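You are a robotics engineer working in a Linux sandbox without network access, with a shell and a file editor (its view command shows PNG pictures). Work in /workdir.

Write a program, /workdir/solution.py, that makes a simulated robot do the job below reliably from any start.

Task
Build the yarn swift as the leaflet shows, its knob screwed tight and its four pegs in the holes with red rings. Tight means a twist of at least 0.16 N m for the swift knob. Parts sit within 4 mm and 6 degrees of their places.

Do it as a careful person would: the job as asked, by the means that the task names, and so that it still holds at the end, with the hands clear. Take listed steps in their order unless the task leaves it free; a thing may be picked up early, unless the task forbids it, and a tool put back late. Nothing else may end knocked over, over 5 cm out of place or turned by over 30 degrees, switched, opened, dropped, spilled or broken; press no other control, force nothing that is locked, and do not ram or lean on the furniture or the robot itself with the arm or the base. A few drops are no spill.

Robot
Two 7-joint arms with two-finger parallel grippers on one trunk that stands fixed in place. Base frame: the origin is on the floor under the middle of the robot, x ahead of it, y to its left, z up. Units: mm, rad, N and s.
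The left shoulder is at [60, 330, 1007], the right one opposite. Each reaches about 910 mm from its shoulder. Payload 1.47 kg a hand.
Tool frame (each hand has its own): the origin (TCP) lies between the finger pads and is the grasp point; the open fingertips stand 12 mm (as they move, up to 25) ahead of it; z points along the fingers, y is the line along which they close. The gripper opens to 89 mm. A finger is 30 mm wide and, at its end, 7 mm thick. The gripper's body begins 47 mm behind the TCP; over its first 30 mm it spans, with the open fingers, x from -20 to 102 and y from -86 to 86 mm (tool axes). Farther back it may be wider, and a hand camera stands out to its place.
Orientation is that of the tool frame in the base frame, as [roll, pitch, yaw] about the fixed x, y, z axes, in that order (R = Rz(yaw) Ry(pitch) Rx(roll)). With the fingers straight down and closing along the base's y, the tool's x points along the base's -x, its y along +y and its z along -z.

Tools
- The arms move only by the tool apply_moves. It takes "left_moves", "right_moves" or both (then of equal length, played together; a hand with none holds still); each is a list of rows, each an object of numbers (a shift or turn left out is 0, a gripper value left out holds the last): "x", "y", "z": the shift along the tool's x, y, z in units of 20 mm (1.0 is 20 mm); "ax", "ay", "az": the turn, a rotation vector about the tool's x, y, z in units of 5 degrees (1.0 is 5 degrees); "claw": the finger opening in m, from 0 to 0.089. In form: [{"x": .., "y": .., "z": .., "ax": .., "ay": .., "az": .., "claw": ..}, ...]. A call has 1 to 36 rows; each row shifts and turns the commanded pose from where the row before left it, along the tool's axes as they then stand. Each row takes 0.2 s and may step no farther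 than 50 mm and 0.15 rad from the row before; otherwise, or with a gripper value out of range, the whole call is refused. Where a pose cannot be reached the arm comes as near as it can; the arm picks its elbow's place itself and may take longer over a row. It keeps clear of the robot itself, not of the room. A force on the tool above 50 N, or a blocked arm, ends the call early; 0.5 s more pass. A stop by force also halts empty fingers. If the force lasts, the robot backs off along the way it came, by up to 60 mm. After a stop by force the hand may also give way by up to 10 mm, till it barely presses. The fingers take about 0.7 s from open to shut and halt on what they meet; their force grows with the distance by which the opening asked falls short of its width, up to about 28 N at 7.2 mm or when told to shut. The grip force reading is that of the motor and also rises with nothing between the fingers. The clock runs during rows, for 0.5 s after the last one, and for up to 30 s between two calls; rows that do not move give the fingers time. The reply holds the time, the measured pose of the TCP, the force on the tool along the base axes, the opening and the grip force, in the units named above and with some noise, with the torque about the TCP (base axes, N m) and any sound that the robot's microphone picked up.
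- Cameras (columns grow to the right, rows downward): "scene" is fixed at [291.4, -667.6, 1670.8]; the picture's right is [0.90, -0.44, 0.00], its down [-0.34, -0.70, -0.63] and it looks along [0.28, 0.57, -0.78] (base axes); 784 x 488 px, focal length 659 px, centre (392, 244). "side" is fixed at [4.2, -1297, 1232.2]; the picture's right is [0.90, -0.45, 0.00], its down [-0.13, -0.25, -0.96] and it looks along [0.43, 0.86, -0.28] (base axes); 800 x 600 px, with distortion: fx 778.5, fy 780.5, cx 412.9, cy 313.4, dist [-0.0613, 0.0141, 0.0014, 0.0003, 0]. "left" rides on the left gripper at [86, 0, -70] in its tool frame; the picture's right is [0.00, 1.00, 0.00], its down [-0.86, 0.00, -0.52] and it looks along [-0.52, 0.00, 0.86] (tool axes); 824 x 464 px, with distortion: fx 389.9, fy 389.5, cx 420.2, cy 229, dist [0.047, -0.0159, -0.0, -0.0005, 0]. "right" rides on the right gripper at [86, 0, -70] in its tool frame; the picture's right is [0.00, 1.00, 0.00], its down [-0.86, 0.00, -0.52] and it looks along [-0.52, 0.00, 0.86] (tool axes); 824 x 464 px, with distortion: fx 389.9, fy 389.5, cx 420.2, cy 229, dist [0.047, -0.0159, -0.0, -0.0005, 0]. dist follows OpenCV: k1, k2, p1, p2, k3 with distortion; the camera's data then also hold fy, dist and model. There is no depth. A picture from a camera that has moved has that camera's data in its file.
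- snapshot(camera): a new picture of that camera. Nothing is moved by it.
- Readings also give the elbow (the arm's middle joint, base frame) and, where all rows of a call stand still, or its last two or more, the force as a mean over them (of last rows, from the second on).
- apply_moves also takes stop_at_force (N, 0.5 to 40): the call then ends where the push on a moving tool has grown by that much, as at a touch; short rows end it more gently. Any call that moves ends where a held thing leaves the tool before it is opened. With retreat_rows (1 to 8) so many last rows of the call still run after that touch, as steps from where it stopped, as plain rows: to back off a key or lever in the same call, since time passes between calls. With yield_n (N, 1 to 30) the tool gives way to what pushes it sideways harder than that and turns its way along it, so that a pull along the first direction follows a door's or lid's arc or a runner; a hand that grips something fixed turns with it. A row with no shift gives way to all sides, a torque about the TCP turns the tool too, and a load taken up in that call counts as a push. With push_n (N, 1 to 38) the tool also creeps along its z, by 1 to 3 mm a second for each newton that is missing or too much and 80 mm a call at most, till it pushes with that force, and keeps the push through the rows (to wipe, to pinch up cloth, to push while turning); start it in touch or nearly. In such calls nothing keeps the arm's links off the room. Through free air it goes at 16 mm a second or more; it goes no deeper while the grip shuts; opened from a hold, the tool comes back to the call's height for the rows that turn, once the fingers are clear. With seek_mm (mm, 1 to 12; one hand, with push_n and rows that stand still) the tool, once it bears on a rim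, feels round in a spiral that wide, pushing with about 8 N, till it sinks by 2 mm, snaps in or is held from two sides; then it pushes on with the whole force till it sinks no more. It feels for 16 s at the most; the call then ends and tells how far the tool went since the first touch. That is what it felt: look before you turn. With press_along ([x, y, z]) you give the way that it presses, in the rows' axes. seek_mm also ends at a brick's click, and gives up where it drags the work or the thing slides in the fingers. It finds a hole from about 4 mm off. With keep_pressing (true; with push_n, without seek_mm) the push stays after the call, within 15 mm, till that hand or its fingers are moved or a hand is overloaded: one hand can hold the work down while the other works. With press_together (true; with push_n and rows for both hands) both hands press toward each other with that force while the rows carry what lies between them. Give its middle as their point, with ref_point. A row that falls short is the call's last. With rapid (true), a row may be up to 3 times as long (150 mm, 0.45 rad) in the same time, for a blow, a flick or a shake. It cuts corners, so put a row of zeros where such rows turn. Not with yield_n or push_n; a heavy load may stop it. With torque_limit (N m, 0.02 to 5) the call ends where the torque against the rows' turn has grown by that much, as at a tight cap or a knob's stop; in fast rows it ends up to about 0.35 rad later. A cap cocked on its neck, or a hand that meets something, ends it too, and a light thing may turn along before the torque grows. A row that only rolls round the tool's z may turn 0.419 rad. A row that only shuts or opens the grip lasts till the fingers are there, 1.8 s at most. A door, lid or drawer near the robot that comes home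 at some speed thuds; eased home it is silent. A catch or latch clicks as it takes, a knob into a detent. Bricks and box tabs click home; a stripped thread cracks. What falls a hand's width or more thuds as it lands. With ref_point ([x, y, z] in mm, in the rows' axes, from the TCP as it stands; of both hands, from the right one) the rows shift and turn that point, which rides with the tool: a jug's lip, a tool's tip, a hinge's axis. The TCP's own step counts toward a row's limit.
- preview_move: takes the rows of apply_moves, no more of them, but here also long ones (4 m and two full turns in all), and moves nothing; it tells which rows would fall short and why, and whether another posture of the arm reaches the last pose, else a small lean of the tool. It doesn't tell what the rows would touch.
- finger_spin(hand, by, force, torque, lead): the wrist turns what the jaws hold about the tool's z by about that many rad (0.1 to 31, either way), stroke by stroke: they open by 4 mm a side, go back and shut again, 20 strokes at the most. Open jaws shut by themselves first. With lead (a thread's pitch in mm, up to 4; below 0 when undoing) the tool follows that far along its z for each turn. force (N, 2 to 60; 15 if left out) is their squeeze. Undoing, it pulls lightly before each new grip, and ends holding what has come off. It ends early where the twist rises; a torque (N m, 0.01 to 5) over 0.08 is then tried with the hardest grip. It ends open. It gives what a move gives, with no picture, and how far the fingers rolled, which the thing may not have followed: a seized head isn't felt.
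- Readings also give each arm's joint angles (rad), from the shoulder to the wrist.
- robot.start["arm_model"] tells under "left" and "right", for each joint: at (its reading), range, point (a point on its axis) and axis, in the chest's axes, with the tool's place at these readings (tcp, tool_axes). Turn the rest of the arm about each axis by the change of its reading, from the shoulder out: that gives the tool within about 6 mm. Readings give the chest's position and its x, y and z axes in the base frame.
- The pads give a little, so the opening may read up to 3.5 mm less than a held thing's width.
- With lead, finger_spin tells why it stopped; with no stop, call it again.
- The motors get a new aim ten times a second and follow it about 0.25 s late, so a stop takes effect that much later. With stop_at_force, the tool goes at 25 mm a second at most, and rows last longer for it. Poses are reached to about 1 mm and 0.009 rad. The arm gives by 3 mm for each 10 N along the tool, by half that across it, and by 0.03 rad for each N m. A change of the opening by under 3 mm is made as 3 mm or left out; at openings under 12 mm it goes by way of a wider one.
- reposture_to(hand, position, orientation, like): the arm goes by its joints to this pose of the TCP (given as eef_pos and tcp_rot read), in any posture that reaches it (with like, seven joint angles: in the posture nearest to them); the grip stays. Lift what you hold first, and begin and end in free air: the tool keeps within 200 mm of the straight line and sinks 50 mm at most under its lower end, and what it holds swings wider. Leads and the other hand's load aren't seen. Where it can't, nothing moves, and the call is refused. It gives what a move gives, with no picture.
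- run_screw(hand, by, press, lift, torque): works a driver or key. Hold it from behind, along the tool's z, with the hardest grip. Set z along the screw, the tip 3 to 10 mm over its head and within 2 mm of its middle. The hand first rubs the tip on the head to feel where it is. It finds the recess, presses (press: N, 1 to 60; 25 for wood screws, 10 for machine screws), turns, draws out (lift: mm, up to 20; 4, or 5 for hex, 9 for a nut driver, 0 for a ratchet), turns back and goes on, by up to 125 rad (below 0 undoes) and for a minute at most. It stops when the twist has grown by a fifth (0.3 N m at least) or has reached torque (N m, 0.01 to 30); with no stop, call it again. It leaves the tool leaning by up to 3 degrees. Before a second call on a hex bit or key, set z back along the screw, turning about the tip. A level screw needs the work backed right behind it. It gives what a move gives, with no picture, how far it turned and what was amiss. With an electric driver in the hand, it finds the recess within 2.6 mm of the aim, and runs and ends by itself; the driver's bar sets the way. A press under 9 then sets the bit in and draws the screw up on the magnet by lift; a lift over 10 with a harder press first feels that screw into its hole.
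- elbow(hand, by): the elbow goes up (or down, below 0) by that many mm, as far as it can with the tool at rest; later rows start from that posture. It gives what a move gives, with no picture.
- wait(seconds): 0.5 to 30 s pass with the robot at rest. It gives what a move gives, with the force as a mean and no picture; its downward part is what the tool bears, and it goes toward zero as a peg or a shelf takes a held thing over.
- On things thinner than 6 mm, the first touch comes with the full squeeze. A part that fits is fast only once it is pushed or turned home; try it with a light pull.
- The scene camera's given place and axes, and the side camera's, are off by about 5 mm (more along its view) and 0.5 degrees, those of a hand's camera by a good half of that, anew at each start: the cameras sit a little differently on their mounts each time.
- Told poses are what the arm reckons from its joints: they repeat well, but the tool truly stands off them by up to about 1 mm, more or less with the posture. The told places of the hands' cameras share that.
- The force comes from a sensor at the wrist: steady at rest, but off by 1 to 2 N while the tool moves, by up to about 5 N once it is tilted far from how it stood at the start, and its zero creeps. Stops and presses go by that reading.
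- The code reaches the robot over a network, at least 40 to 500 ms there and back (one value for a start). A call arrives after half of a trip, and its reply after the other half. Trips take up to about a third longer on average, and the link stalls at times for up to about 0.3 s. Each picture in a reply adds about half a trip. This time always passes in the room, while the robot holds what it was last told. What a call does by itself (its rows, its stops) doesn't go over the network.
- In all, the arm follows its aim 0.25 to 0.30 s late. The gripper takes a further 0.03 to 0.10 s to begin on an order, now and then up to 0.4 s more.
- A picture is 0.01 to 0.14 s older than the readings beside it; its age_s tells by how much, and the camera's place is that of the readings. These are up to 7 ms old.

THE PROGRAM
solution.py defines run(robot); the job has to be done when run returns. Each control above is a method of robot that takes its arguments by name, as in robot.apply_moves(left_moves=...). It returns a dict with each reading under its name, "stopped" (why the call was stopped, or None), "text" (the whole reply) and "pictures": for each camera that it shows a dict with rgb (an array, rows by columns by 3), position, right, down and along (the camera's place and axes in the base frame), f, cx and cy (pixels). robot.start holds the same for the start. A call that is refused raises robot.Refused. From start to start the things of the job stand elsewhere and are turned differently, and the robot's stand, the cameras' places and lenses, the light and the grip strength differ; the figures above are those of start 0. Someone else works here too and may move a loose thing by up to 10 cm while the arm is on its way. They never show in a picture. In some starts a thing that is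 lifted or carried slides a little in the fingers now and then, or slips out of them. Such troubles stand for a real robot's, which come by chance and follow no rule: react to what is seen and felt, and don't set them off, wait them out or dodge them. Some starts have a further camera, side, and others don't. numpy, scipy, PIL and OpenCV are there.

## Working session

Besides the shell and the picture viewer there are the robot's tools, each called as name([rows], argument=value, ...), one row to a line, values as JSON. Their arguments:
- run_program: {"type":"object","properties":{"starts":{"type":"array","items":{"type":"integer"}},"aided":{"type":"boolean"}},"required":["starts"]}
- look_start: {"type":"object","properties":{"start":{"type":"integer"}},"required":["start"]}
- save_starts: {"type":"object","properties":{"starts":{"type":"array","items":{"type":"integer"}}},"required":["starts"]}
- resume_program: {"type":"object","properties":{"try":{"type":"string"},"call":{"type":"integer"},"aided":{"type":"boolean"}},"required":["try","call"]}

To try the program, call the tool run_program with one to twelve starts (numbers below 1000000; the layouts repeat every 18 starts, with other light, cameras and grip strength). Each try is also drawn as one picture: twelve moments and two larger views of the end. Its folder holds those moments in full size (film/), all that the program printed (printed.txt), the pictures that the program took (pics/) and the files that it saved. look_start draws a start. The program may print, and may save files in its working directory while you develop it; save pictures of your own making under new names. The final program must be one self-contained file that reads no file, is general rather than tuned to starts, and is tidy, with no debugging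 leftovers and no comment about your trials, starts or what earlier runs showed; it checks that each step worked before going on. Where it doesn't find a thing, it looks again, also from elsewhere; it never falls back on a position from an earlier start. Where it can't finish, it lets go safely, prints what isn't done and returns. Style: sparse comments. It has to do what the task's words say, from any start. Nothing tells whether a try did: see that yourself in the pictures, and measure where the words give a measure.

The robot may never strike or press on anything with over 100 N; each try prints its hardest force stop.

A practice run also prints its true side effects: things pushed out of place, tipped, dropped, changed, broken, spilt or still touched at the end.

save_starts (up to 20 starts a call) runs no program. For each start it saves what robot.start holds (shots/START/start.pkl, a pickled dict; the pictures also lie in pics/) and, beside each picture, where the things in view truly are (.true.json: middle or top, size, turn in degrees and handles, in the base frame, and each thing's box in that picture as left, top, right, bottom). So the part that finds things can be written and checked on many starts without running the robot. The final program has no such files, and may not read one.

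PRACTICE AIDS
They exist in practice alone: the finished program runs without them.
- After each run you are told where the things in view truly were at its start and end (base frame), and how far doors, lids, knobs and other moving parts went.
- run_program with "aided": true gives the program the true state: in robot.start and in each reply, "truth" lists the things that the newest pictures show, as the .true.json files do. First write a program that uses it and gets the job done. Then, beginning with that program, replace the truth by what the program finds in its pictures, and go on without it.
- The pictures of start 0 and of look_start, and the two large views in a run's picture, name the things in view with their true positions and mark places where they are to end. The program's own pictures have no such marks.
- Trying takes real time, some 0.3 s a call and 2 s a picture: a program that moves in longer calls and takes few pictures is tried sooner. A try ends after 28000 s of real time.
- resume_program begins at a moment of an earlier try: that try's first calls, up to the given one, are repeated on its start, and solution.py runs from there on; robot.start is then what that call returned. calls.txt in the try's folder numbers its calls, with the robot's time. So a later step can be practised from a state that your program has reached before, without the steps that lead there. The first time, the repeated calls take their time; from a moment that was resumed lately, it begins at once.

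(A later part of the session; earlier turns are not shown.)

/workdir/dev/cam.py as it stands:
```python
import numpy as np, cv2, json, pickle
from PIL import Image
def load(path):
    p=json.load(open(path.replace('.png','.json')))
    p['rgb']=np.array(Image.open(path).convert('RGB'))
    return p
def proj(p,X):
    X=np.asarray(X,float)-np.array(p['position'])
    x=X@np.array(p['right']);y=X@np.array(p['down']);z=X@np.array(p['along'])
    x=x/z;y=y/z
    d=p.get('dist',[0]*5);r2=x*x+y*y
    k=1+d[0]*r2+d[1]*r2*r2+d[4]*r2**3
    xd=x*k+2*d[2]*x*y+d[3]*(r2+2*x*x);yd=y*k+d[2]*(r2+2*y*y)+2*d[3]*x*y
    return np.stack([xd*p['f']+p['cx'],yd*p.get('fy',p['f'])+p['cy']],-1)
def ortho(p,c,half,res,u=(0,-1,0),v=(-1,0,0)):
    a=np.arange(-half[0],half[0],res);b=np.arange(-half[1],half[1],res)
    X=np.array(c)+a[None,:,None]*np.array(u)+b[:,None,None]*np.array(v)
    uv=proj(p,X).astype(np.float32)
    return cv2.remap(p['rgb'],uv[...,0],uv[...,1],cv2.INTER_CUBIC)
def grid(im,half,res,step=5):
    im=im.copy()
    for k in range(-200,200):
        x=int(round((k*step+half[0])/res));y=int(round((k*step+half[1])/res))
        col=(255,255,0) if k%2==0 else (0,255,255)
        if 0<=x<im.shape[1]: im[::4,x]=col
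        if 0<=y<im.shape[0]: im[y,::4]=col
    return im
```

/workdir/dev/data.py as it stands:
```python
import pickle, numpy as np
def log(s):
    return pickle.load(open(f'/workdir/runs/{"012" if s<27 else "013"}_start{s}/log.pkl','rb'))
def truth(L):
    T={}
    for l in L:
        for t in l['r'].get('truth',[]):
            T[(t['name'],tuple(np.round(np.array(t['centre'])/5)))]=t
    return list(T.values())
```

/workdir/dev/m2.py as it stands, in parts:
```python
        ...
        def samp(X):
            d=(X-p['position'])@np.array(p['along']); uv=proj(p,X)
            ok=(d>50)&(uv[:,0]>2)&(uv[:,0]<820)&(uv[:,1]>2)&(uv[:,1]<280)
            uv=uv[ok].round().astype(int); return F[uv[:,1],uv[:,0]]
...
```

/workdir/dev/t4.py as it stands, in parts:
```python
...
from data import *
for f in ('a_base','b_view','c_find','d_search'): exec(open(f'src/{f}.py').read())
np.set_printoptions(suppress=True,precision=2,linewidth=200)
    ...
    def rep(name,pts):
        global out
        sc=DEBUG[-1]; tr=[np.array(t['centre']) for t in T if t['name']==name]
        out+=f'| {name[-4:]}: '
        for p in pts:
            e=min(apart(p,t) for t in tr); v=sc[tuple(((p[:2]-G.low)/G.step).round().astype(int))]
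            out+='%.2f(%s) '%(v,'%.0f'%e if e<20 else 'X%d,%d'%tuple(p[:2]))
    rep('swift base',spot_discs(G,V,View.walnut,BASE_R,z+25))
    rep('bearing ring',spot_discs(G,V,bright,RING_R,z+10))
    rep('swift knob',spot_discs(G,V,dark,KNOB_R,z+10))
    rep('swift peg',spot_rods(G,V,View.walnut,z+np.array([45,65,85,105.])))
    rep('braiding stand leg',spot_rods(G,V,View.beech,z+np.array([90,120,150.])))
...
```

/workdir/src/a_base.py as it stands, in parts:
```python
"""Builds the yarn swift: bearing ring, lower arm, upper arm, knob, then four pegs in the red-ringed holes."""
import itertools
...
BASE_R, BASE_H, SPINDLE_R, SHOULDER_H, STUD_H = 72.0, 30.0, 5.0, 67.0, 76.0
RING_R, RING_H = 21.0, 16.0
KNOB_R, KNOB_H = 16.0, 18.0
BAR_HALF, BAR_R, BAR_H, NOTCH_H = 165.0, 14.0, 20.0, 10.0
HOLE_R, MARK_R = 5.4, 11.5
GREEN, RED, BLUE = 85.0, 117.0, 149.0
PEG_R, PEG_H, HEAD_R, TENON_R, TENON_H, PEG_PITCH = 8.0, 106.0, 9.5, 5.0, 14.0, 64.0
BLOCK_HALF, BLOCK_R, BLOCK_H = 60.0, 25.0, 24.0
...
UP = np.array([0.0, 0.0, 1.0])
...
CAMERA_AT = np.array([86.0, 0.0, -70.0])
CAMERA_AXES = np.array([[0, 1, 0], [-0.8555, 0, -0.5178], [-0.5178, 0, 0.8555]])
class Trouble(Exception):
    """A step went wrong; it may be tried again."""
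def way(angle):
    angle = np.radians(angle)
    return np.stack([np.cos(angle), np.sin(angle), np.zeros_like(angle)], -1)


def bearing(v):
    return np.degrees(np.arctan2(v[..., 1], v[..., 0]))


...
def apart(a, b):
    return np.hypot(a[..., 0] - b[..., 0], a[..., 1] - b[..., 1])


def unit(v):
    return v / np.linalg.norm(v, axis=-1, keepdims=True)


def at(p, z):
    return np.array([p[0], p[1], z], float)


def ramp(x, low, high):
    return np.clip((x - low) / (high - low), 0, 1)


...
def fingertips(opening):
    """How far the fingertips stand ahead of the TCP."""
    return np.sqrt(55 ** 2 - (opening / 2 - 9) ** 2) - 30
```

View /workdir/v/a.png

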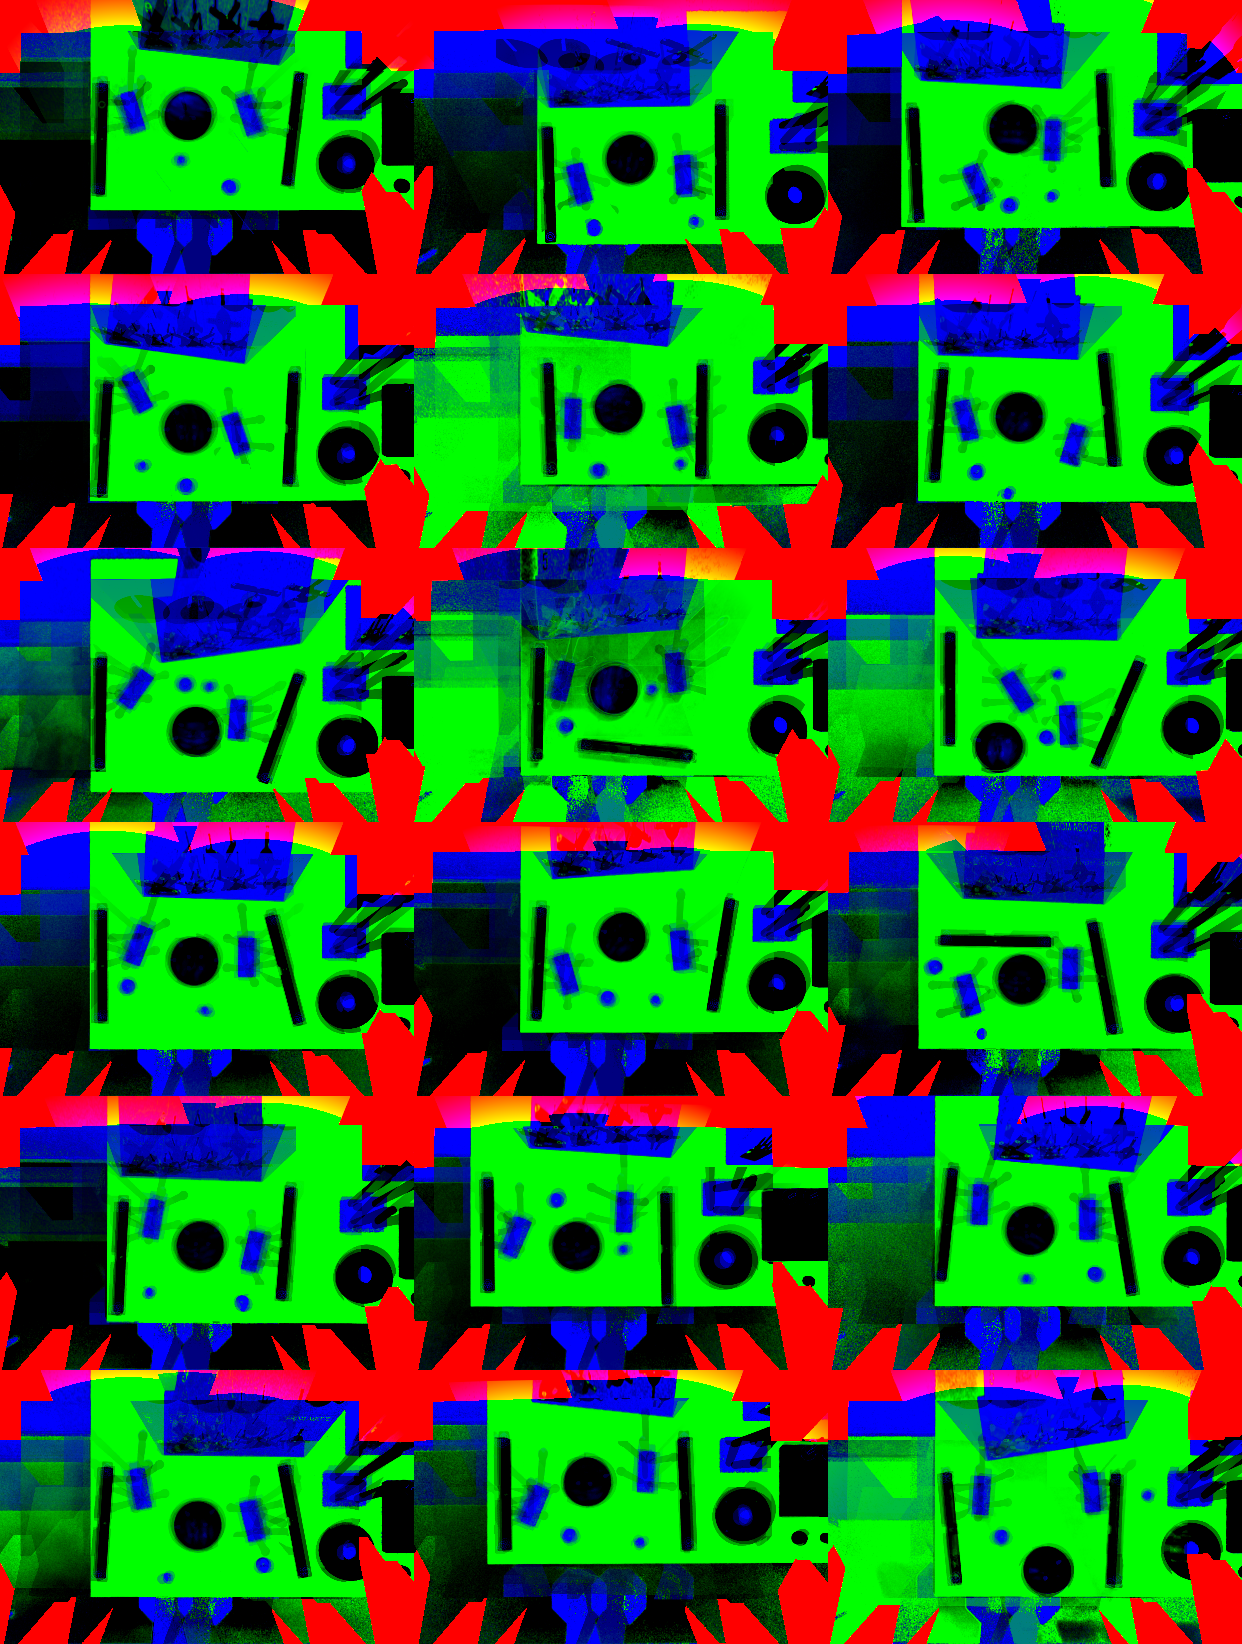

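```bash
cd /workdir && cat > src/b_view.py <<'EOF'
class Camera:
    """What is learnt about a hand's camera: how it sits on its mount, and how the table's colour looks to it."""

    def __init__(self):
        self.mount = np.zeros(6)
        self.table = None


class View:
    """A hand's picture as warmth, greenness and lightness, each relative to the table."""

    def __init__(self, picture, camera, opening):
        self.camera = camera
        self.told = np.array(picture['position'], float), np.array([picture[k] for k in ('right', 'down', 'along')], float)
        self.lens = np.array([[picture['f'], 0, picture['cx']], [0, picture.get('fy', picture['f']), picture['cy']], [0, 0, 1.0]])
        self.dist = np.array(picture.get('dist', [0] * 5), float)
        axes = self.told[1].T @ CAMERA_AXES
        self.tool = Frame(self.told[0] - axes @ CAMERA_AT, axes)
        self.set_mount(camera.mount)
        r, g, b = cv2.split(np.log(cv2.GaussianBlur(np.asarray(picture['rgb'], np.float32), (0, 0), 0.7) + 6))
        colour = np.dstack([r - b, g - (r + b) / 2, (r + g + b) / 3])
        self.clear = np.ones(r.shape, np.float32)
        self.hide_fingers(opening)
        self.warm, self.green, self.light = cv2.split(colour - self.table_colour(colour))

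    def set_mount(self, mount):
        place, axes = self.told
        self.place = place + mount[:3] @ axes
        self.axes = Rotation.from_rotvec(mount[3:], degrees=True).as_matrix() @ axes

    def table_colour(self, colour):
        px = cv2.blur(colour, (5, 5))[::4, ::4][self.clear[::4, ::4] > 0]
        if self.camera.table is None:
            green = px[(px[:, 1] - 0.15 * px[:, 0] > 0.085) & (px[:, 1] < 0.22)]
            self.camera.table = np.median(green if len(green) > 200 else px, 0)
        for _ in range(3):
            off = px - self.camera.table
            green = px[(np.abs(off[:, 0]) < 0.13) & (np.abs(off[:, 1]) < 0.045)]
            if len(green) > 1000:
                self.camera.table = np.median(green, 0)
        return self.camera.table

    def hide_fingers(self, opening):
        for side, (front, back, thick) in itertools.product((-1, 1), ((2, -30, 12), (-22, -60, 20), (-46, -66, 42))):
            y, z = side * (opening / 2 + np.array([-2, thick])), fingertips(opening) + np.array([front, back])
            self.hide(self.tool.out(list(itertools.product((-18, 18), y, z))))

    def hide(self, points):
        hull = cv2.convexHull(np.clip(self.project(points), -3000, 3000).astype(np.int32))
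        cv2.fillConvexPoly(self.clear, hull, 0.0)

    def project(self, points):
        p = (points - self.place) @ self.axes.T
        x, y = (np.clip(p[..., k] / np.maximum(p[..., 2], 1e-3), -1.4, 1.4) for k in (0, 1))
        k1, k2, p1, p2, k3 = self.dist
        r2 = x * x + y * y
        k = 1 + r2 * (k1 + r2 * (k2 + r2 * k3))
        u = x * k + 2 * p1 * x * y + p2 * (r2 + 2 * x * x)
        v = y * k + 2 * p2 * x * y + p1 * (r2 + 2 * y * y)
        return np.stack([u, v], -1) * np.diag(self.lens)[:2] + self.lens[:2, 2]

    def rays(self, pixels):
        flat = cv2.undistortPoints(np.array(pixels, float).reshape(-1, 1, 2), self.lens, self.dist)[:, 0]
        return unit(np.c_[flat, np.ones(len(flat))] @ self.axes)

    def on_level(self, rays, z):
        return self.place + rays * (z - self.place[2]) / rays[..., 2:]

    def grain(self, point):
        """The size of a pixel at this point."""
        return np.linalg.norm(point - self.place) / self.lens[0, 0]

    def sample(self, points, *images):
        """Each image at these points, and last whether the point is in clear view."""
        uv = self.project(points).astype(np.float32)
        grid = uv.reshape(-1, uv.shape[-2], 2)
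        return [cv2.remap(image, grid, None, cv2.INTER_LINEAR).reshape(uv.shape[:-1]) for image in (*images, self.clear)]

    def edges(self, image, points, outward, reach):
        """Rays to where the image falls most steeply going outward near each point; which have such a fall; which are in view."""
        pixel = self.grain(points.mean(0))
        steps = np.arange(-reach - 2 * pixel, reach + 2.1 * pixel, pixel / 2)
        values, clear = self.sample(points[:, None] + steps[:, None] * outward[:, None], image)
        fall = -7 * ndimage.gaussian_filter1d(values, 1.5, axis=1, order=1, mode='nearest')
        fall[ndimage.minimum_filter1d(clear, 9, axis=1) < 0.99] = 0
        rows, k = np.arange(len(points)), 3 + np.argmax(fall[:, 3:-3], 1)
        before, peak, after = fall[rows, k - 1], fall[rows, k], fall[rows, k + 1]
        good = (peak > 0.12) & (peak >= before) & (peak >= after) & (before * after > 0)
        shift = steps[k] + pixel / 4 * (before - after) / np.minimum(before - 2 * peak + after, -1e-9)
        return unit(points + np.where(good, shift, 0)[:, None] * outward - self.place), good, clear.min(1) > 0.99

    def mix(self, warm, green, light):
        return warm * self.warm + green * self.green + light * self.light

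    def walnut(self):
        return ramp(self.warm, 0.14, 0.28) * ramp(0.1 * self.warm - self.green, 0.11, 0.15)

    def beech(self):
        return ramp(self.warm, 0.3, 0.42) * ramp(0.1 * self.warm - self.green, 0.15, 0.11)

    def grey(self):
        return ramp(np.abs(self.warm - 0.03), 0.25, 0.15) * ramp(-self.green, 0.04, 0.08) * ramp(-self.green, 0.22, 0.17)

    def white(self):
        return self.grey() * ramp(self.light, -0.05, 0.2)

    def black(self):
        return self.grey() * ramp(self.light, 0.1, -0.1)

    def bare(self):
        return ramp(np.abs(self.warm), 0.25, 0.15) * ramp(np.abs(self.green - 0.01), 0.075, 0.045)


EOF
python3 - <<'EOF'
s=open('/workdir/src/a_base.py').read()
s=s.rstrip('\n')+'''


class Frame:
    """A place and three axes."""

    def __init__(self, origin, axes=None):
        self.origin = np.array(origin, float)
        self.axes = np.eye(3) if axes is None else axes

    @classmethod
    def level(cls, origin, yaw=0.0):
        return cls(origin, Rotation.from_euler('z', yaw, degrees=True).as_matrix())

    def out(self, points):
        return self.origin + np.asarray(points, float) @ self.axes.T

    def into(self, points):
        return (points - self.origin) @ self.axes

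    def carry(self, frame):
        return Frame(self.out(frame.origin), self.axes @ frame.axes)

    def relative(self, frame):
        return Frame(self.into(frame.origin), self.axes.T @ frame.axes)

    @property
    def yaw(self):
        return bearing(self.axes[:, 0])

    @property
    def lean(self):
        return np.degrees(np.arccos(np.clip(self.axes[2, 2], -1, 1)))


'''
open('/workdir/src/a_base.py','w').write(s)
EOF
cat > src/c_fit.py <<'EOF'
# Mixes of warmth, greenness and lightness in which a material stands out from what lies round it.
BROWN, WHITE, BLACK, SHADE, WOOD = (1, -3, 0), (-1, -3, 1), (-1, -3, -1), (0, 0, -1), (1, 0, 1)
PAINT = {GREEN: (-0.6, 2, 0), RED: (0, -2, 0), BLUE: (-0.7, 0, 0)}


# A shape lists a part's outlines as seen from an eye, in the part's frame: colour, points, outward, tangent.
def rim(colour, radius, z, eye=None, drop=0.0, x=0.0, count=40):
    spokes = way(np.arange(count) * 360 / count)
    points = [x, 0, z] + radius * spokes
    if drop:
        points[:, 2] -= drop * (np.sum((eye - points) * spokes, 1) > 0)
    return colour, points, spokes, np.cross(UP, spokes)


def arc(outline, keep):
    return (outline[0], *(a[keep] for a in outline[1:]))


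def flanks(colour, radius, low, high, eye, count=20):
    half = np.degrees(np.arccos(min(radius / np.hypot(*eye[:2]), 1)))
    spokes = np.repeat(way(bearing(eye) + np.array([half, -half])), count, 0)
    return colour, radius * spokes + np.tile(np.linspace(low, high, count), 2)[:, None] * UP, spokes, np.tile(UP, (2 * count, 1))


def passes(points, eye, z):
    """How far from the axis the eye's rays to these points cross the level z."""
    return apart(points + (eye - points) * (z - points[:, 2:]) / (eye[2] - points[:, 2:]), np.zeros(2))


def base_shape(eye):
    return [rim(BROWN, BASE_R, BASE_H, eye, BASE_H, count=72)]


def ring_shape(eye):
    return [rim(WHITE, RING_R, RING_H, eye, RING_H), rim(SHADE, HOLE_R, RING_H, count=20)]


def knob_shape(eye):
    return [rim(BLACK, KNOB_R, KNOB_H, eye, KNOB_H), rim(SHADE, 3.2, KNOB_H, count=20)]


def bar_shape(eye):
    return [rim(PAINT[r], MARK_R, BAR_H, x=side * r, count=24) for r in PAINT for side in (-1, 1)]


def peg_shape(eye):
    head = rim(BROWN, HEAD_R, PEG_H - 6, count=24)
    shoulder = rim(BROWN, PEG_R, TENON_H, count=24)
    shaft = flanks(BROWN, PEG_R, TENON_H + 3, PEG_H - 22, eye)
    return [arc(head, passes(head[1], eye, PEG_H - 25) > PEG_R + 2),
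            *(arc(o, passes(o[1], eye, PEG_H - 6) > HEAD_R + 1) for o in (shaft, arc(shoulder, (eye - shoulder[1]) @ shoulder[2].T.dot(np.eye(24)).diagonal() > 0 if 0 else np.sum((eye - shoulder[1]) * shoulder[2], 1) > 0)))]


def fit(views, shape, frame, slack, reach):
    """Moves a part's frame till its outlines lie on edges in the views. Slack is how freely it may shift (mm) and turn (degrees).

    Also gives how many points of the outline were met, and how many were in view."""
    stiffness = np.diag(1 / np.r_[slack[:3], np.radians(slack[3:])] ** 2)
    moved, met, visible = np.zeros(6), 0, 0
    for span in (reach, reach / 2, 1.0, 1.0):
        rows, visible = [], 0
        for view in views:
            for colour, points, outward, tangent in shape(frame.into(view.place)):
                world = frame.out(points)
                if len(points) and view.sample(world)[0].any():
                    rays, good, clear = view.edges(view.mix(*colour), world, outward @ frame.axes.T, span)
                    normals = unit(np.cross(rays, tangent @ frame.axes.T))
                    grain = np.full(len(points), 0.1 + 0.4 * view.grain(world.mean(0)))
                    rows.append(np.c_[points, normals, normals @ view.place, grain][good])
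                    visible += np.sum(clear | good)
        rows = np.vstack(rows + [np.zeros((0, 8))])
        if len(rows) < 8:
            return frame, 0, visible
        points, normals, level, grain = rows[:, :3], rows[:, 3:6], rows[:, 6], rows[:, 7]
        for tolerance in np.geomspace(span + 0.1, 0.1, 6):
            miss = np.sum(frame.out(points) * normals, 1) - level
            weight = 1 / (grain ** 2 + (miss * grain / (grain + tolerance)) ** 2)
            slope = np.c_[normals @ frame.axes, np.cross(points, normals @ frame.axes)]
            step = -np.linalg.solve(slope.T * weight @ slope + stiffness, slope.T * weight @ miss + stiffness @ moved)
            moved += step
            frame = frame.carry(Frame(step[:3], Rotation.from_rotvec(step[3:]).as_matrix()))
        met = np.sum(np.abs(miss) < 2 * grain)
    return frame, met, visible


FIXED = 1e-3
STANDING = np.array([20, 20, FIXED, FIXED, FIXED, FIXED])
LYING = np.array([20, 20, FIXED, FIXED, FIXED, 10])


EOF
python3 - <<'EOF'
s=open('/workdir/src/c_fit.py').read()
a=s.index('def peg_shape'); b=s.index('def fit(')
s=s[:a]+'''def front(outline, eye):
    return arc(outline, np.sum((eye - outline[1]) * outline[2], 1) > 0)


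def peg_shape(eye):
    head = rim(BROWN, HEAD_R, HEAD_H, count=24)
    below = flanks(BROWN, PEG_R, TENON_H + 3, HEAD_H - 16, eye), front(rim(BROWN, PEG_R, TENON_H, count=24), eye)
    return [arc(head, passes(head[1], eye, HEAD_H - 20) > PEG_R + 2), *(arc(o, passes(o[1], eye, HEAD_H) > HEAD_R + 1) for o in below)]


'''+s[b:]
open('/workdir/src/c_fit.py','w').write(s)
s=open('/workdir/src/a_base.py').read()
s=s.replace('PEG_R, PEG_H, HEAD_R, TENON_R, TENON_H, PEG_PITCH = 8.0, 106.0, 9.5, 5.0, 14.0, 64.0','PEG_R, PEG_H, HEAD_R, HEAD_H, TENON_R, TENON_H, PEG_PITCH = 8.0, 106.0, 9.5, 100.0, 5.0, 14.0, 64.0')
open('/workdir/src/a_base.py','w').write(s)
EOF
rm src/c_find.py; cat > src/d_search.py <<'EOF'
def blobs(mask):
    """Middle and radius, in pixels, of each roundish patch."""
    found = []
    for outline in cv2.findContours(mask.astype(np.uint8), cv2.RETR_EXTERNAL, cv2.CHAIN_APPROX_NONE)[0]:
        hull = cv2.convexHull(outline)
        if len(hull) > 5:
            middle, axes, _ = cv2.fitEllipse(hull)
            if min(axes) > max(7, 0.45 * max(axes)) and cv2.contourArea(hull) > 0.65 * axes[0] * axes[1]:
                found.append((np.array(middle), max(axes) / 2))
    return found


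def bar_ends(view):
    """Where the green, red and blue ring of each bar end in view lie; their spacing tells how far off they are."""
    seen = view.clear > 0
    greens = blobs(seen & (view.mix(*PAINT[GREEN]) > 0.2))
    blues = blobs(seen & (view.warm < -0.2) & (view.green < -0.06) & (view.light > -0.7))
    ends = []
    for (red, size), (green, a), (blue, b) in itertools.product(blobs(seen & (view.green < -0.25)), greens, blues):
        gap = np.linalg.norm(blue - green)
        if 2.5 < gap / size < 7 and np.linalg.norm((green + blue) / 2 - red) < 0.12 * gap and max(a, b, size) < 1.6 * min(a, b, size):
            rays = view.rays([green, red, blue])
            if rays[:, 2].max() < -0.4:
                slopes = rays / -rays[:, 2:]
                ends.append(view.place + slopes * (BLUE - GREEN) / apart(slopes[0], slopes[2]))
    return ends


def spot_bars(views, z):
    """The bars that lie level with their undersides at this height, the most often seen first."""
    top, groups = z + BAR_H, []
    for view in views:
        for end in bar_ends(view):
            if abs(end[1, 2] - top) < 0.07 * (view.place[2] - top):
                green, red, blue = view.on_level(end - view.place, top)
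                axis = unit(blue - green)
                same = [g for g in groups if apart(g[0][0] - RED * g[0][1], red - RED * axis) < 20 and abs(g[0][1] @ axis) > 0.97]
                if not same:
                    groups.append([])
                (same or groups)[-1].append((red, axis))
    bars = []
    for group in sorted(groups, key=len, reverse=True):
        reds, axes = map(np.array, zip(*group))
        ahead = axes @ axes[0] > 0
        red = np.median(reds[ahead], 0)
        axis = unit(np.median(axes, 0) if ahead.all() else red - np.median(reds[~ahead], 0))
        bars.append(Frame.level(at(red - RED * axis, z), bearing(axis)))
    return bars


def circle_ray(view, colour, radius, centre, reach, least):
    """The ray to the middle of a level circle that is expected about here, if enough of it is seen."""
    frame, met, _ = fit([view], lambda eye: [rim(colour, radius, 0.0)], Frame(centre), STANDING, reach)
    return unit(frame.origin - view.place) if met > 40 * least else None


def notch_up(views, bar):
    """Whether the middle hole opens into a notch: it is then seen lower than the bar's top."""
    top, votes = bar.origin + UP * BAR_H, 0.0
    for view in views:
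        ray = circle_ray(view, SHADE, HOLE_R, top - UP * NOTCH_H / 2, 5, 0.5)
        if ray is not None:
            votes += apart(view.on_level(ray, top[2]), top) - apart(view.on_level(ray, top[2] - NOTCH_H), top)
    return votes > 0


def calibrate(views, bars):
    """Sets the cameras' mounts so that all views agree on the bars' rings. Gives the height at which the bars lie."""
    cameras = list(dict.fromkeys(view.camera for view in views))
    seen = []
    for view, (k, bar) in itertools.product(views, enumerate(bars)):
        rays = {x: circle_ray(view, PAINT[abs(x)], MARK_R, bar.out([x, 0, BAR_H]), 6, 0.75) for r in PAINT for x in (r, -r)}
        along = [x for x in rays if rays[x] is not None]
        if len(along) > 1:
            seen.append((view, k, np.array(along)[:, None], np.array([rays[x] for x in along]) @ view.axes.T))
    if not seen:
        raise Trouble('the coloured rings are not seen')
    n = 6 * len(cameras)

    def misses(q):
        mounts, poses = q[:n].reshape(-1, 6), q[n + 1:].reshape(-1, 3)
        out = [(mounts / [6, 6, 6, 1, 1, 1]).ravel()]
        for view, k, along, rays in seen:
            view.set_mount(mounts[cameras.index(view.camera)])
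            points = at(poses[k], q[n] + BAR_H) + along * way(poses[k, 2])
            out.append(np.cross(points - view.place, rays @ view.axes).ravel())
        return np.concatenate(out)
    q = np.concatenate([*(c.mount for c in cameras), bars[0].origin[2:], *([*b.origin[:2], b.yaw] for b in bars)])
    for scale in (3.0, 0.6):
        q = least_squares(misses, q, loss='cauchy', f_scale=scale, max_nfev=25).x
    DEBUG.append((misses(q), q))
    for camera, mount in zip(cameras, q[:n].reshape(-1, 6)):
        camera.mount = mount
    for view in views:
        view.set_mount(view.camera.mount)
    return q[n]


class Grid:
    """A square raster on the table."""

    def __init__(self, low, high, step):
        self.low, self.step = np.array(low[:2], float), step
        x, y = (np.arange(low[k], high[k], step, dtype=np.float32) for k in (0, 1))
        self.points = np.dstack([*np.meshgrid(x, y, indexing='ij'), np.zeros((len(x), len(y)), np.float32)])

    def mean(self, values, radius, hollow=0.0):
        """Mean over a disc or an annulus round each cell."""
        n = int(radius / self.step)
        r = np.hypot(*np.mgrid[-n:n + 1, -n:n + 1]) * self.step
        kernel = ((r <= radius) & (r >= hollow)).astype(np.float32)
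        return cv2.filter2D(values.astype(np.float32), -1, kernel / kernel.sum())

    def consensus(self, views, colours, heights):
        """For each colour, how much of it the views see above each cell at these heights; last, how many views see there."""
        total = 0
        for view in views:
            images = [colour(view) * view.clear for colour in colours]
            seen = np.mean([view.sample(self.points + UP * z, *images) for z in heights], 0)
            total = total + seen * ramp(-unit(self.points + UP * heights[0] - view.place)[..., 2], 0.45, 0.7)
        return [*(total[:-1] / np.maximum(total[-1], 0.3)), total[-1]]

    def peaks(self, score, least, spacing):
        top = (score > least) & (score == ndimage.maximum_filter(score, int(2 * spacing / self.step)))
        found = []
        for point in self.points[top][np.argsort(-score[top])].astype(float):
            if all(apart(point, other) > spacing for other in found):
                found.append(point)
        return found

    def discs(self, views, colour, radius, z):
        share, bare, count = self.consensus(views, (colour, View.bare), [z])
        around = self.mean(share + 0.3 * (1 - bare) * (count > 0.3), radius + 16, radius + 8)
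        return self.peaks(self.mean(share, radius - 2, 0.4 * radius) - around, 0.35, radius)

    def rods(self, views, colour, heights):
        share, count = self.consensus(views, (colour,), heights)
        return self.peaks((self.mean(share, 5) - self.mean(share, 26, 18)) * (count > 1.2), 0.4, 22)


DEBUG = []
EOF
cat > dev/t5.py <<'EOF'
import sys,time; sys.path.insert(0,'dev')
from data import *
for f in ('a_base','b_view','c_fit','d_search'): exec(open(f'src/{f}.py').read())
np.set_printoptions(suppress=True,precision=1,linewidth=200)
for s in range(18,36):
    t0=time.time()
    L=log(s); T=truth(L); C={'left':Camera(),'right':Camera()}
    V=[View(l['pic'],C[l['cam']],88.8) for l in L]
    z=np.median([e[1,2] for v in V for e in bar_ends(v)])-BAR_H; bars=spot_bars(V,z)
    z=calibrate(V,bars[:2]); t1=time.time()-t0
    G=Grid((200,-720),(900,520),3.0); out=f'{s} z {z:.1f} rms {DEBUG[-1][0][12:].std():.2f} '
    def rep(name,pts,shape,z0):
        global out
        tr=[np.array(t['centre']) for t in T if t['name']==name]
        out+=f'| {name[-4:]}: '
        for p in pts[:len(tr)+2]:
            f,met,vis=fit(V,shape,Frame(at(p,z0)),STANDING,7)
            e=min(apart(f.origin,t) for t in tr)
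            out+='%.2f(%s) '%(met/max(vis,1),'%.1f'%e if e<20 else 'X')
    rep('swift base',G.discs(V,View.walnut,BASE_R,z+25),base_shape,z)
    rep('bearing ring',G.discs(V,View.white,RING_R,z+10),ring_shape,z)
    rep('swift knob',G.discs(V,View.black,KNOB_R,z+10),knob_shape,z)
    rep('swift peg',G.rods(V,View.walnut,z+np.array([45,65,85,105.])),peg_shape,z+10)
    print(out,[notch_up(V,b) for b in spot_bars(V,z)].count(True),'%.1f %.1fs'%(t1,time.time()-t0))
EOF
python3 dev/t5.py
```

```text
18 z 721.0 rms 0.17 | base: 0.27(3.0) | ring: 0.77(1.2) 0.21(X) 0.22(X) | knob: 0.60(0.7) 0.19(X) 0.21(X) |  peg: 0.73(0.6) 0.73(2.0) 0.78(0.5) 0.79(2.3)  1 0.7 2.0s
19 z 720.9 rms 0.15 | base: 0.24(2.3) | ring: 0.82(1.1) 0.13(X) 0.16(X) | knob: 0.68(1.0) 0.18(X) 0.22(X) |  peg: 0.90(1.5) 0.91(0.8) 0.76(1.1) 0.84(0.3) 0.23(X) 0.11(X)  1 0.7 2.0s
20 z 721.5 rms 0.44 | base: 0.22(2.3) | ring: 0.49(1.2) 0.13(X) 0.23(X) | knob: 0.63(0.4) 0.20(X) 0.15(X) |  peg: 0.65(0.4) 0.73(0.6) 0.61(1.0) 0.62(0.6) 0.18(X)  1 0.7 2.0s
21 z 720.5 rms 0.21 | base: 0.21(2.1) | ring: 0.81(0.7) 0.25(X) 0.15(X) | knob: 0.67(1.0) 0.19(X) 0.20(X) |  peg: 0.69(0.3) 0.93(1.1) 0.84(0.4) 0.72(0.4) 0.26(X)  1 0.6 1.9s
22 z 720.2 rms 0.34 | base: 0.30(0.3) 0.07(X) | ring: 0.85(1.1) 0.22(X) | knob: 0.56(0.8) 0.18(X) 0.19(X) |  peg: 0.87(0.4) 0.92(0.5) 0.83(1.2) 0.79(0.9) 0.15(X)  1 0.7 2.1s
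23 z 721.0 rms 0.24 | base: 0.20(1.2) | ring: 0.74(0.6) 0.20(X) 0.15(X) | knob: 0.78(0.5) 0.21(X) 0.21(X) |  peg: 0.75(1.6) 0.85(1.0) 0.83(0.5) 0.66(0.9) 0.21(X) 0.14(X)  1 0.7 2.0s
24 z 720.7 rms 0.18 | base: 0.25(3.2) | ring: 0.69(1.3) 0.00(X) 0.00(X) | knob: 0.61(1.3) 0.23(X) 0.22(X) |  peg: 0.84(1.3) 0.93(1.0) 0.78(1.1) 0.73(0.7)  1 0.6 2.0s
25 z 719.7 rms 0.24 | base: 0.30(0.6) 0.00(X) | ring: 0.87(0.8) 0.33(X) 0.18(X) | knob: 0.68(1.2) 0.45(X) 0.24(X) |  peg: 0.85(1.2) 0.93(0.7) 0.87(1.0) 0.90(0.5)  1 0.8 2.2s
26 z 720.9 rms 0.11 | base: 0.33(3.8) 0.08(X) | ring: 0.78(1.2) 0.29(X) 0.34(X) | knob: 0.56(2.5) 0.18(X) 0.22(X) |  peg: 0.88(1.2) 0.83(1.6) 0.89(1.8) 0.88(1.2) 0.16(X)  1 0.6 2.0s
27 z 720.8 rms 0.16 | base: 0.25(2.1) | ring: 0.80(1.6) 0.00(X) 0.00(X) | knob: 0.68(1.0) 0.17(X) 0.17(X) |  peg: 0.79(1.3) 0.88(0.9) 0.87(1.1) 0.92(0.8) 0.19(X)  1 0.6 1.9s
28 z 722.5 rms 0.44 | base: 0.30(2.6) 0.09(X) | ring: 0.69(2.5) 0.00(X) 0.14(X) | knob: 0.49(1.4) 0.19(X) 0.21(X) |  peg: 0.78(2.1) 0.80(1.6) 0.66(1.7) 0.60(0.4)  1 0.6 1.9s
29 z 721.0 rms 0.15 | base: 0.24(1.3) | ring: 0.79(0.8) 0.00(X) | knob: 0.64(2.0) 0.20(X) 0.19(X) |  peg: 0.94(1.0) 0.90(1.0) 0.93(1.1) 0.91(1.5) 0.26(X) 0.14(X)  1 0.7 2.1s
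30 z 721.2 rms 0.50 | base: 0.17(2.6) 0.08(X) | ring: 0.78(0.7) 0.32(X) | knob: 0.66(1.7) 0.17(X) 0.20(X) |  peg: 0.66(1.4) 0.83(1.1) 0.73(0.4) 0.77(1.1) 0.17(X)  1 0.7 2.0s
31 z 719.6 rms 0.30 | base: 0.24(3.7) | ring: 0.68(0.2) 0.18(X) 0.20(X) | knob: 0.54(1.5) 0.15(X) 0.22(X) |  peg: 0.68(1.3) 0.66(0.9) 0.65(1.1) 0.71(0.4) 0.20(X)  1 0.6 1.9s
32 z 720.6 rms 0.21 | base: 0.25(1.8) 0.09(X) | ring: 0.79(0.5) 0.17(X) 0.19(X) | knob: 0.57(0.9) 0.17(X) 0.24(X) |  peg: 0.83(0.5) 0.85(0.6) 0.85(0.4) 0.89(0.5) 0.19(X)  1 0.6 1.9s
33 z 720.8 rms 0.13 | base: 0.21(2.9) | ring: 0.90(0.5) 0.00(X) 0.15(X) | knob: 0.73(0.4) 0.20(X) 0.21(X) |  peg: 0.88(0.7) 0.84(0.3) 0.85(0.1) 0.91(0.7) 0.29(X) 0.21(X)  1 0.6 1.9s
34 z 720.2 rms 0.45 | base: 0.33(2.3) | ring: 0.70(1.8) 0.20(X) 0.09(X) | knob: 0.49(1.6) 0.23(X) 0.30(X) |  peg: 0.76(1.8) 0.66(0.6) 0.70(1.0) 0.70(1.7) 0.41(X) 0.19(X)  1 0.7 2.0s
35 z 721.5 rms 0.24 | base: 0.32(3.6) 0.10(X) | ring: 0.73(1.8) 0.41(X) | knob: 0.62(0.4) 0.16(X) 0.30(X) |  peg: 0.86(0.8) 0.70(0.9) 0.85(0.7) 0.75(1.6) 0.19(X)  1 0.6 1.9s
```

```bash
cd /workdir && cat > dev/t6.py <<'EOF'
import sys,time; sys.path.insert(0,'dev')
from data import *
for f in ('a_base','b_view','c_fit','d_search'): exec(open(f'src/{f}.py').read())
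np.set_printoptions(suppress=True,precision=2,linewidth=200)
D=[]
for s in (19,26,29,33,27):
    L=log(s); T=truth(L); C={'left':Camera(),'right':Camera()}
    V=[View(l['pic'],C[l['cam']],88.8) for l in L]
    z=np.median([e[1,2] for v in V for e in bar_ends(v)])-BAR_H; bars=spot_bars(V,z)
    z=calibrate(V,bars[:2]); D.append((V,T,z))
def scan(name,dz,f,vals,label):
    out=[]
    for v in vals:
        a=b=0
        for V,T,z in D:
            for t in [t for t in T if t['name']==name][:2]:
                _,m,n=fit(V,lambda eye:f(eye,v),Frame(at(t['centre'],z-0.5+dz)),STANDING,4); a+=m;b+=n
        out.append(a/b)
    print(label,dict(zip(vals,np.round(out,2).tolist())))
scan('swift base',0,lambda e,v:[rim(BROWN,v,30,e,30,count=72)],[69,69.5,70,70.5,71,71.5,72],'base r')
scan('swift base',0,lambda e,v:[rim(BROWN,70,v,e,v,count=72)],[24,26,28,30,32],'base h')
scan('swift knob',0,lambda e,v:[rim(BLACK,v,18,e,18)],[14.5,15,15.5,16,16.5],'knob r')
scan('swift knob',0,lambda e,v:[rim(SHADE,v,18)],[2.4,2.8,3.2,3.6,4],'knob hole')
scan('bearing ring',0,lambda e,v:[rim(WHITE,v,16,e,16)],[20,20.5,21,21.5,22],'ring r')
scan('bearing ring',0,lambda e,v:[rim(SHADE,v,16)],[4.4,4.8,5.2,5.6,6],'ring hole')
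for HEAD_H in (97,98.5,100,101.5,103): scan('swift peg',10,lambda e,v:peg_shape(e),[HEAD_H],'head h')
EOF
python3 dev/t6.py
```

```text
base r {69: 0.37, 69.5: 0.41, 70: 0.43, 70.5: 0.4, 71: 0.34, 71.5: 0.27, 72: 0.23}
base h {24: 0.52, 26: 0.47, 28: 0.45, 30: 0.43, 32: 0.42}
knob r {14.5: 0.63, 15: 0.65, 15.5: 0.64, 16: 0.61, 16.5: 0.53}
knob hole {2.4: 1.0, 2.8: 0.96, 3.2: 0.83, 3.6: 0.6, 4: 0.46}
ring r {20: 0.57, 20.5: 0.77, 21: 0.78, 21.5: 0.72, 22: 0.49}
ring hole {4.4: 0.97, 4.8: 0.98, 5.2: 0.95, 5.6: 0.64, 6: 0.44}
head h {97: 0.8}
head h {98.5: 0.83}
head h {100: 0.86}
head h {101.5: 0.86}
head h {103: 0.8}
```

```bash
cd /workdir && python3 - <<'EOF'
import sys; sys.path.insert(0,'dev')
from data import *; import cv2
from cam import proj
ims=[]
for s,idx in ((18,(2,3,11,12)),(29,(5,6,8,10))):
    L=log(s); T=truth(L); b=[t for t in T if t['name']=='swift base'][0]['centre']
    for i in idx:
        p=L[i]['pic']; uv=proj(p,[b[0],b[1],740]); M=np.array([[2.2,0,200-2.2*uv[0]],[0,2.2,200-2.2*uv[1]]])
        ims.append(cv2.warpAffine(p['rgb'],M,(400,400),flags=cv2.INTER_CUBIC))
cv2.imwrite('v/a.png',np.vstack([np.hstack(ims[:4]),np.hstack(ims[4:])])[...,::-1])
EOF
```

```text
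(no output)
```

View /workdir/v/a.png

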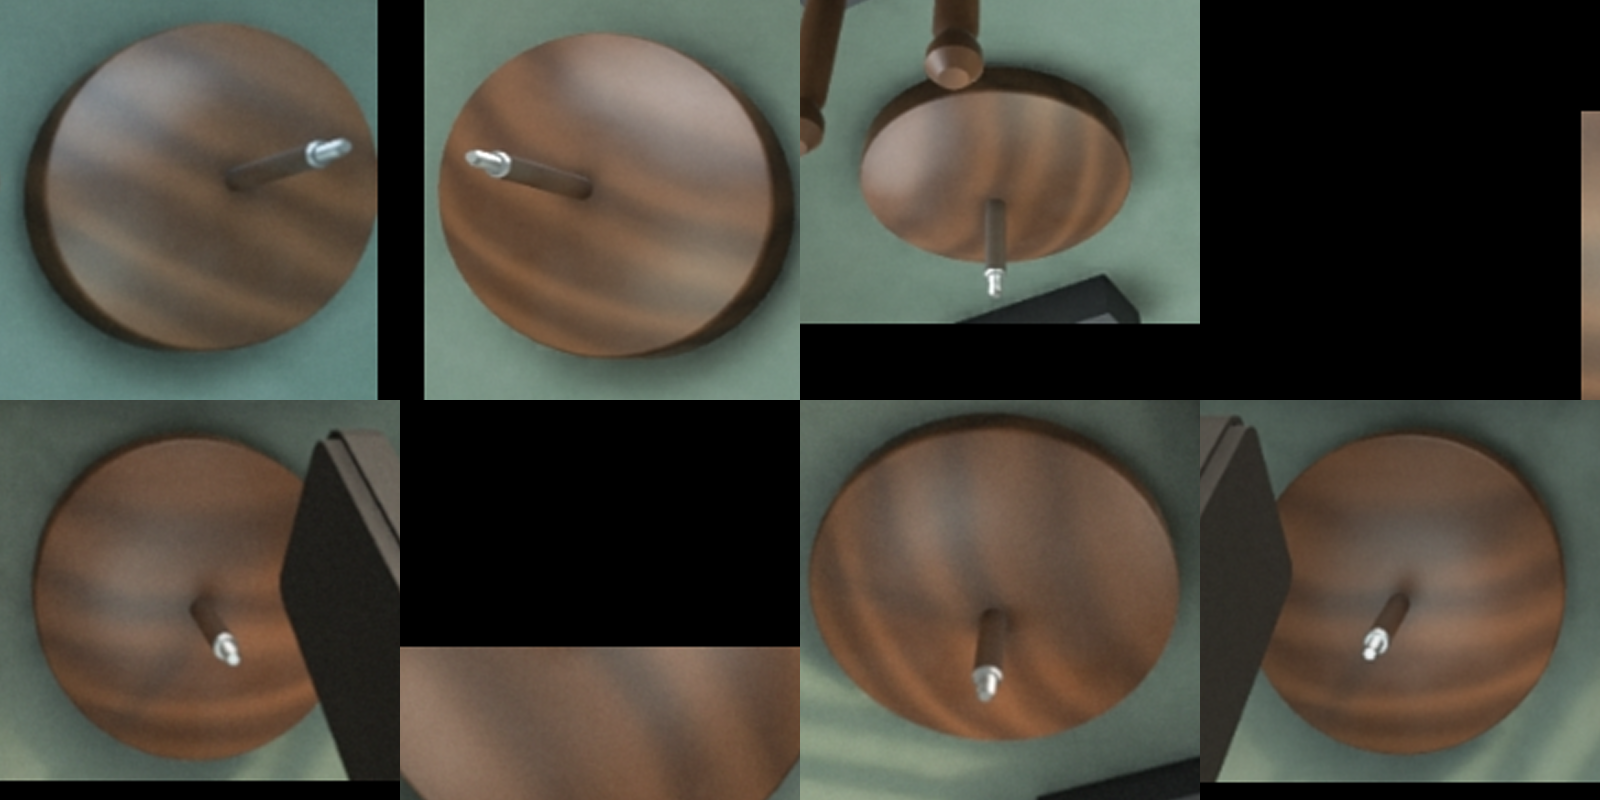

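```bash
cd /workdir && python3 - <<'EOF'
s=open('/workdir/src/c_fit.py').read()
a=s.index('def rim('); b=s.index('def arc(')
s=s[:a]+'''def rim(colour, radius, z, x=0.0, count=40):
    spokes = way(np.arange(count) * 360 / count)
    return colour, [x, 0, z] + radius * spokes, spokes, np.cross(UP, spokes)


def drum(colour, top, height, foot, eye, count=40):
    """The outline of an upright drum: its foot where the wall faces the eye, elsewhere its top."""
    _, points, spokes, tangents = rim(colour, top, height, count=count)
    wall = np.sum((eye - points) * (height * spokes + (foot - top) * UP), 1) > 0
    return colour, np.where(wall[:, None], foot * spokes, points), spokes, tangents


'''+s[b:]
s=s.replace("rim(BROWN, BASE_R, BASE_H, eye, BASE_H, count=72)","drum(BROWN, BASE_R - 5, BASE_H, BASE_R, eye, 72)")
s=s.replace("rim(WHITE, RING_R, RING_H, eye, RING_H), rim(SHADE, HOLE_R, RING_H, count=20)","drum(WHITE, RING_R, RING_H, RING_R, eye), rim(SHADE, SPINDLE_R, RING_H, count=20)")
s=s.replace("rim(BLACK, KNOB_R, KNOB_H, eye, KNOB_H), rim(SHADE, 3.2, KNOB_H, count=20)","drum(BLACK, KNOB_R - 1, KNOB_H, KNOB_R - 1, eye), rim(SHADE, 2.7, KNOB_H, count=20)")
open('/workdir/src/c_fit.py','w').write(s)
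s=open('/workdir/dev/t6.py').read()
s=s[:s.index("scan('swift base',0")]+'''
for foot in (69,70,71,72): scan('swift base',0,lambda e,v:[drum(BROWN,v,30,foot,e,72)],[66,67,68,69,70],f'foot {foot} top')
for col in (BROWN,(1,-3,.5),(1,-3,1),(0,-4,0)): scan('swift base',0,lambda e,v:[rim(col,v,30,count=72)],[66,67,67.5,68,68.5,69],f'{col} top')
for foot in (14,15,16): scan('swift knob',0,lambda e,v:[drum(BLACK,v,18,foot,e)],[14,14.5,15,15.5,16],f'knob {foot}')
'''
open('/workdir/dev/t6.py','w').write(s)
EOF
sed -i 's/8.0, 106.0, 9.5, 100.0,/8.0, 106.0, 9.5, 100.7,/' src/a_base.py; python3 dev/t6.py
```

```text
foot 69 top {66: 0.4, 67: 0.4, 68: 0.38, 69: 0.37, 70: 0.37}
foot 70 top {66: 0.45, 67: 0.45, 68: 0.44, 69: 0.44, 70: 0.43}
foot 71 top {66: 0.4, 67: 0.39, 68: 0.4, 69: 0.4, 70: 0.37}
foot 72 top {66: 0.33, 67: 0.32, 68: 0.29, 69: 0.31, 70: 0.27}
(1, -3, 0) top {66: 0.14, 67: 0.13, 67.5: 0.13, 68: 0.13, 68.5: 0.14, 69: 0.16}
(1, -3, 0.5) top {66: 0.14, 67: 0.13, 67.5: 0.13, 68: 0.14, 68.5: 0.15, 69: 0.15}
(1, -3, 1) top {66: 0.16, 67: 0.14, 67.5: 0.15, 68: 0.15, 68.5: 0.17, 69: 0.18}
(0, -4, 0) top {66: 0.14, 67: 0.14, 67.5: 0.14, 68: 0.14, 68.5: 0.14, 69: 0.16}
knob 14 {14: 0.59, 14.5: 0.63, 15: 0.7, 15.5: 0.75, 16: 0.75}
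knob 15 {14: 0.56, 14.5: 0.6, 15: 0.65, 15.5: 0.68, 16: 0.69}
knob 16 {14: 0.5, 14.5: 0.53, 15: 0.58, 15.5: 0.63, 16: 0.61}
```

```bash
cd /workdir && cat > dev/t7.py <<'EOF'
import sys,time; sys.path.insert(0,'dev')
from data import *
for f in ('a_base','b_view','c_fit','d_search'): exec(open(f'src/{f}.py').read())
ims=[]
for s,idx in ((29,(5,8,10)),(18,(2,3,11))):
    L=log(s); T=truth(L); C={'left':Camera(),'right':Camera()}
    V=[View(l['pic'],C[l['cam']],88.8) for l in L]
    z=np.median([e[1,2] for v in V for e in bar_ends(v)])-BAR_H; z=calibrate(V,spot_bars(V,z)[:2])
    b=at([t for t in T if t['name']=='swift base'][0]['centre'],z+29.5)
    for i in idx:
        v=V[i]; r=np.arange(55,85,0.15); a=bearing(v.place-b)+np.arange(-180,180,0.5)
        P=b+r[:,None,None]*way(a)[None]
        im=cv2.remap(L[i]['pic']['rgb'],v.project(P).astype(np.float32),None,cv2.INTER_CUBIC)
        br=v.sample(P,v.mix(*BROWN))[0]
        im=np.hstack([im,np.dstack([np.clip(br*200+30,0,255)]*3).astype(np.uint8)])
        for k in (60,65,70,75): im[int((k-55)/.15),::6]=(255,255,0)
        cv2.putText(im,'d %.0f h %.0f'%(apart(v.place,b),v.place[2]-b[2]),(5,15),0,.5,(255,255,255)); ims.append(im)
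cv2.imwrite('v/a.png',np.vstack(ims)[...,::-1])
EOF
python3 dev/t7.py
```

```text
(no output)
```

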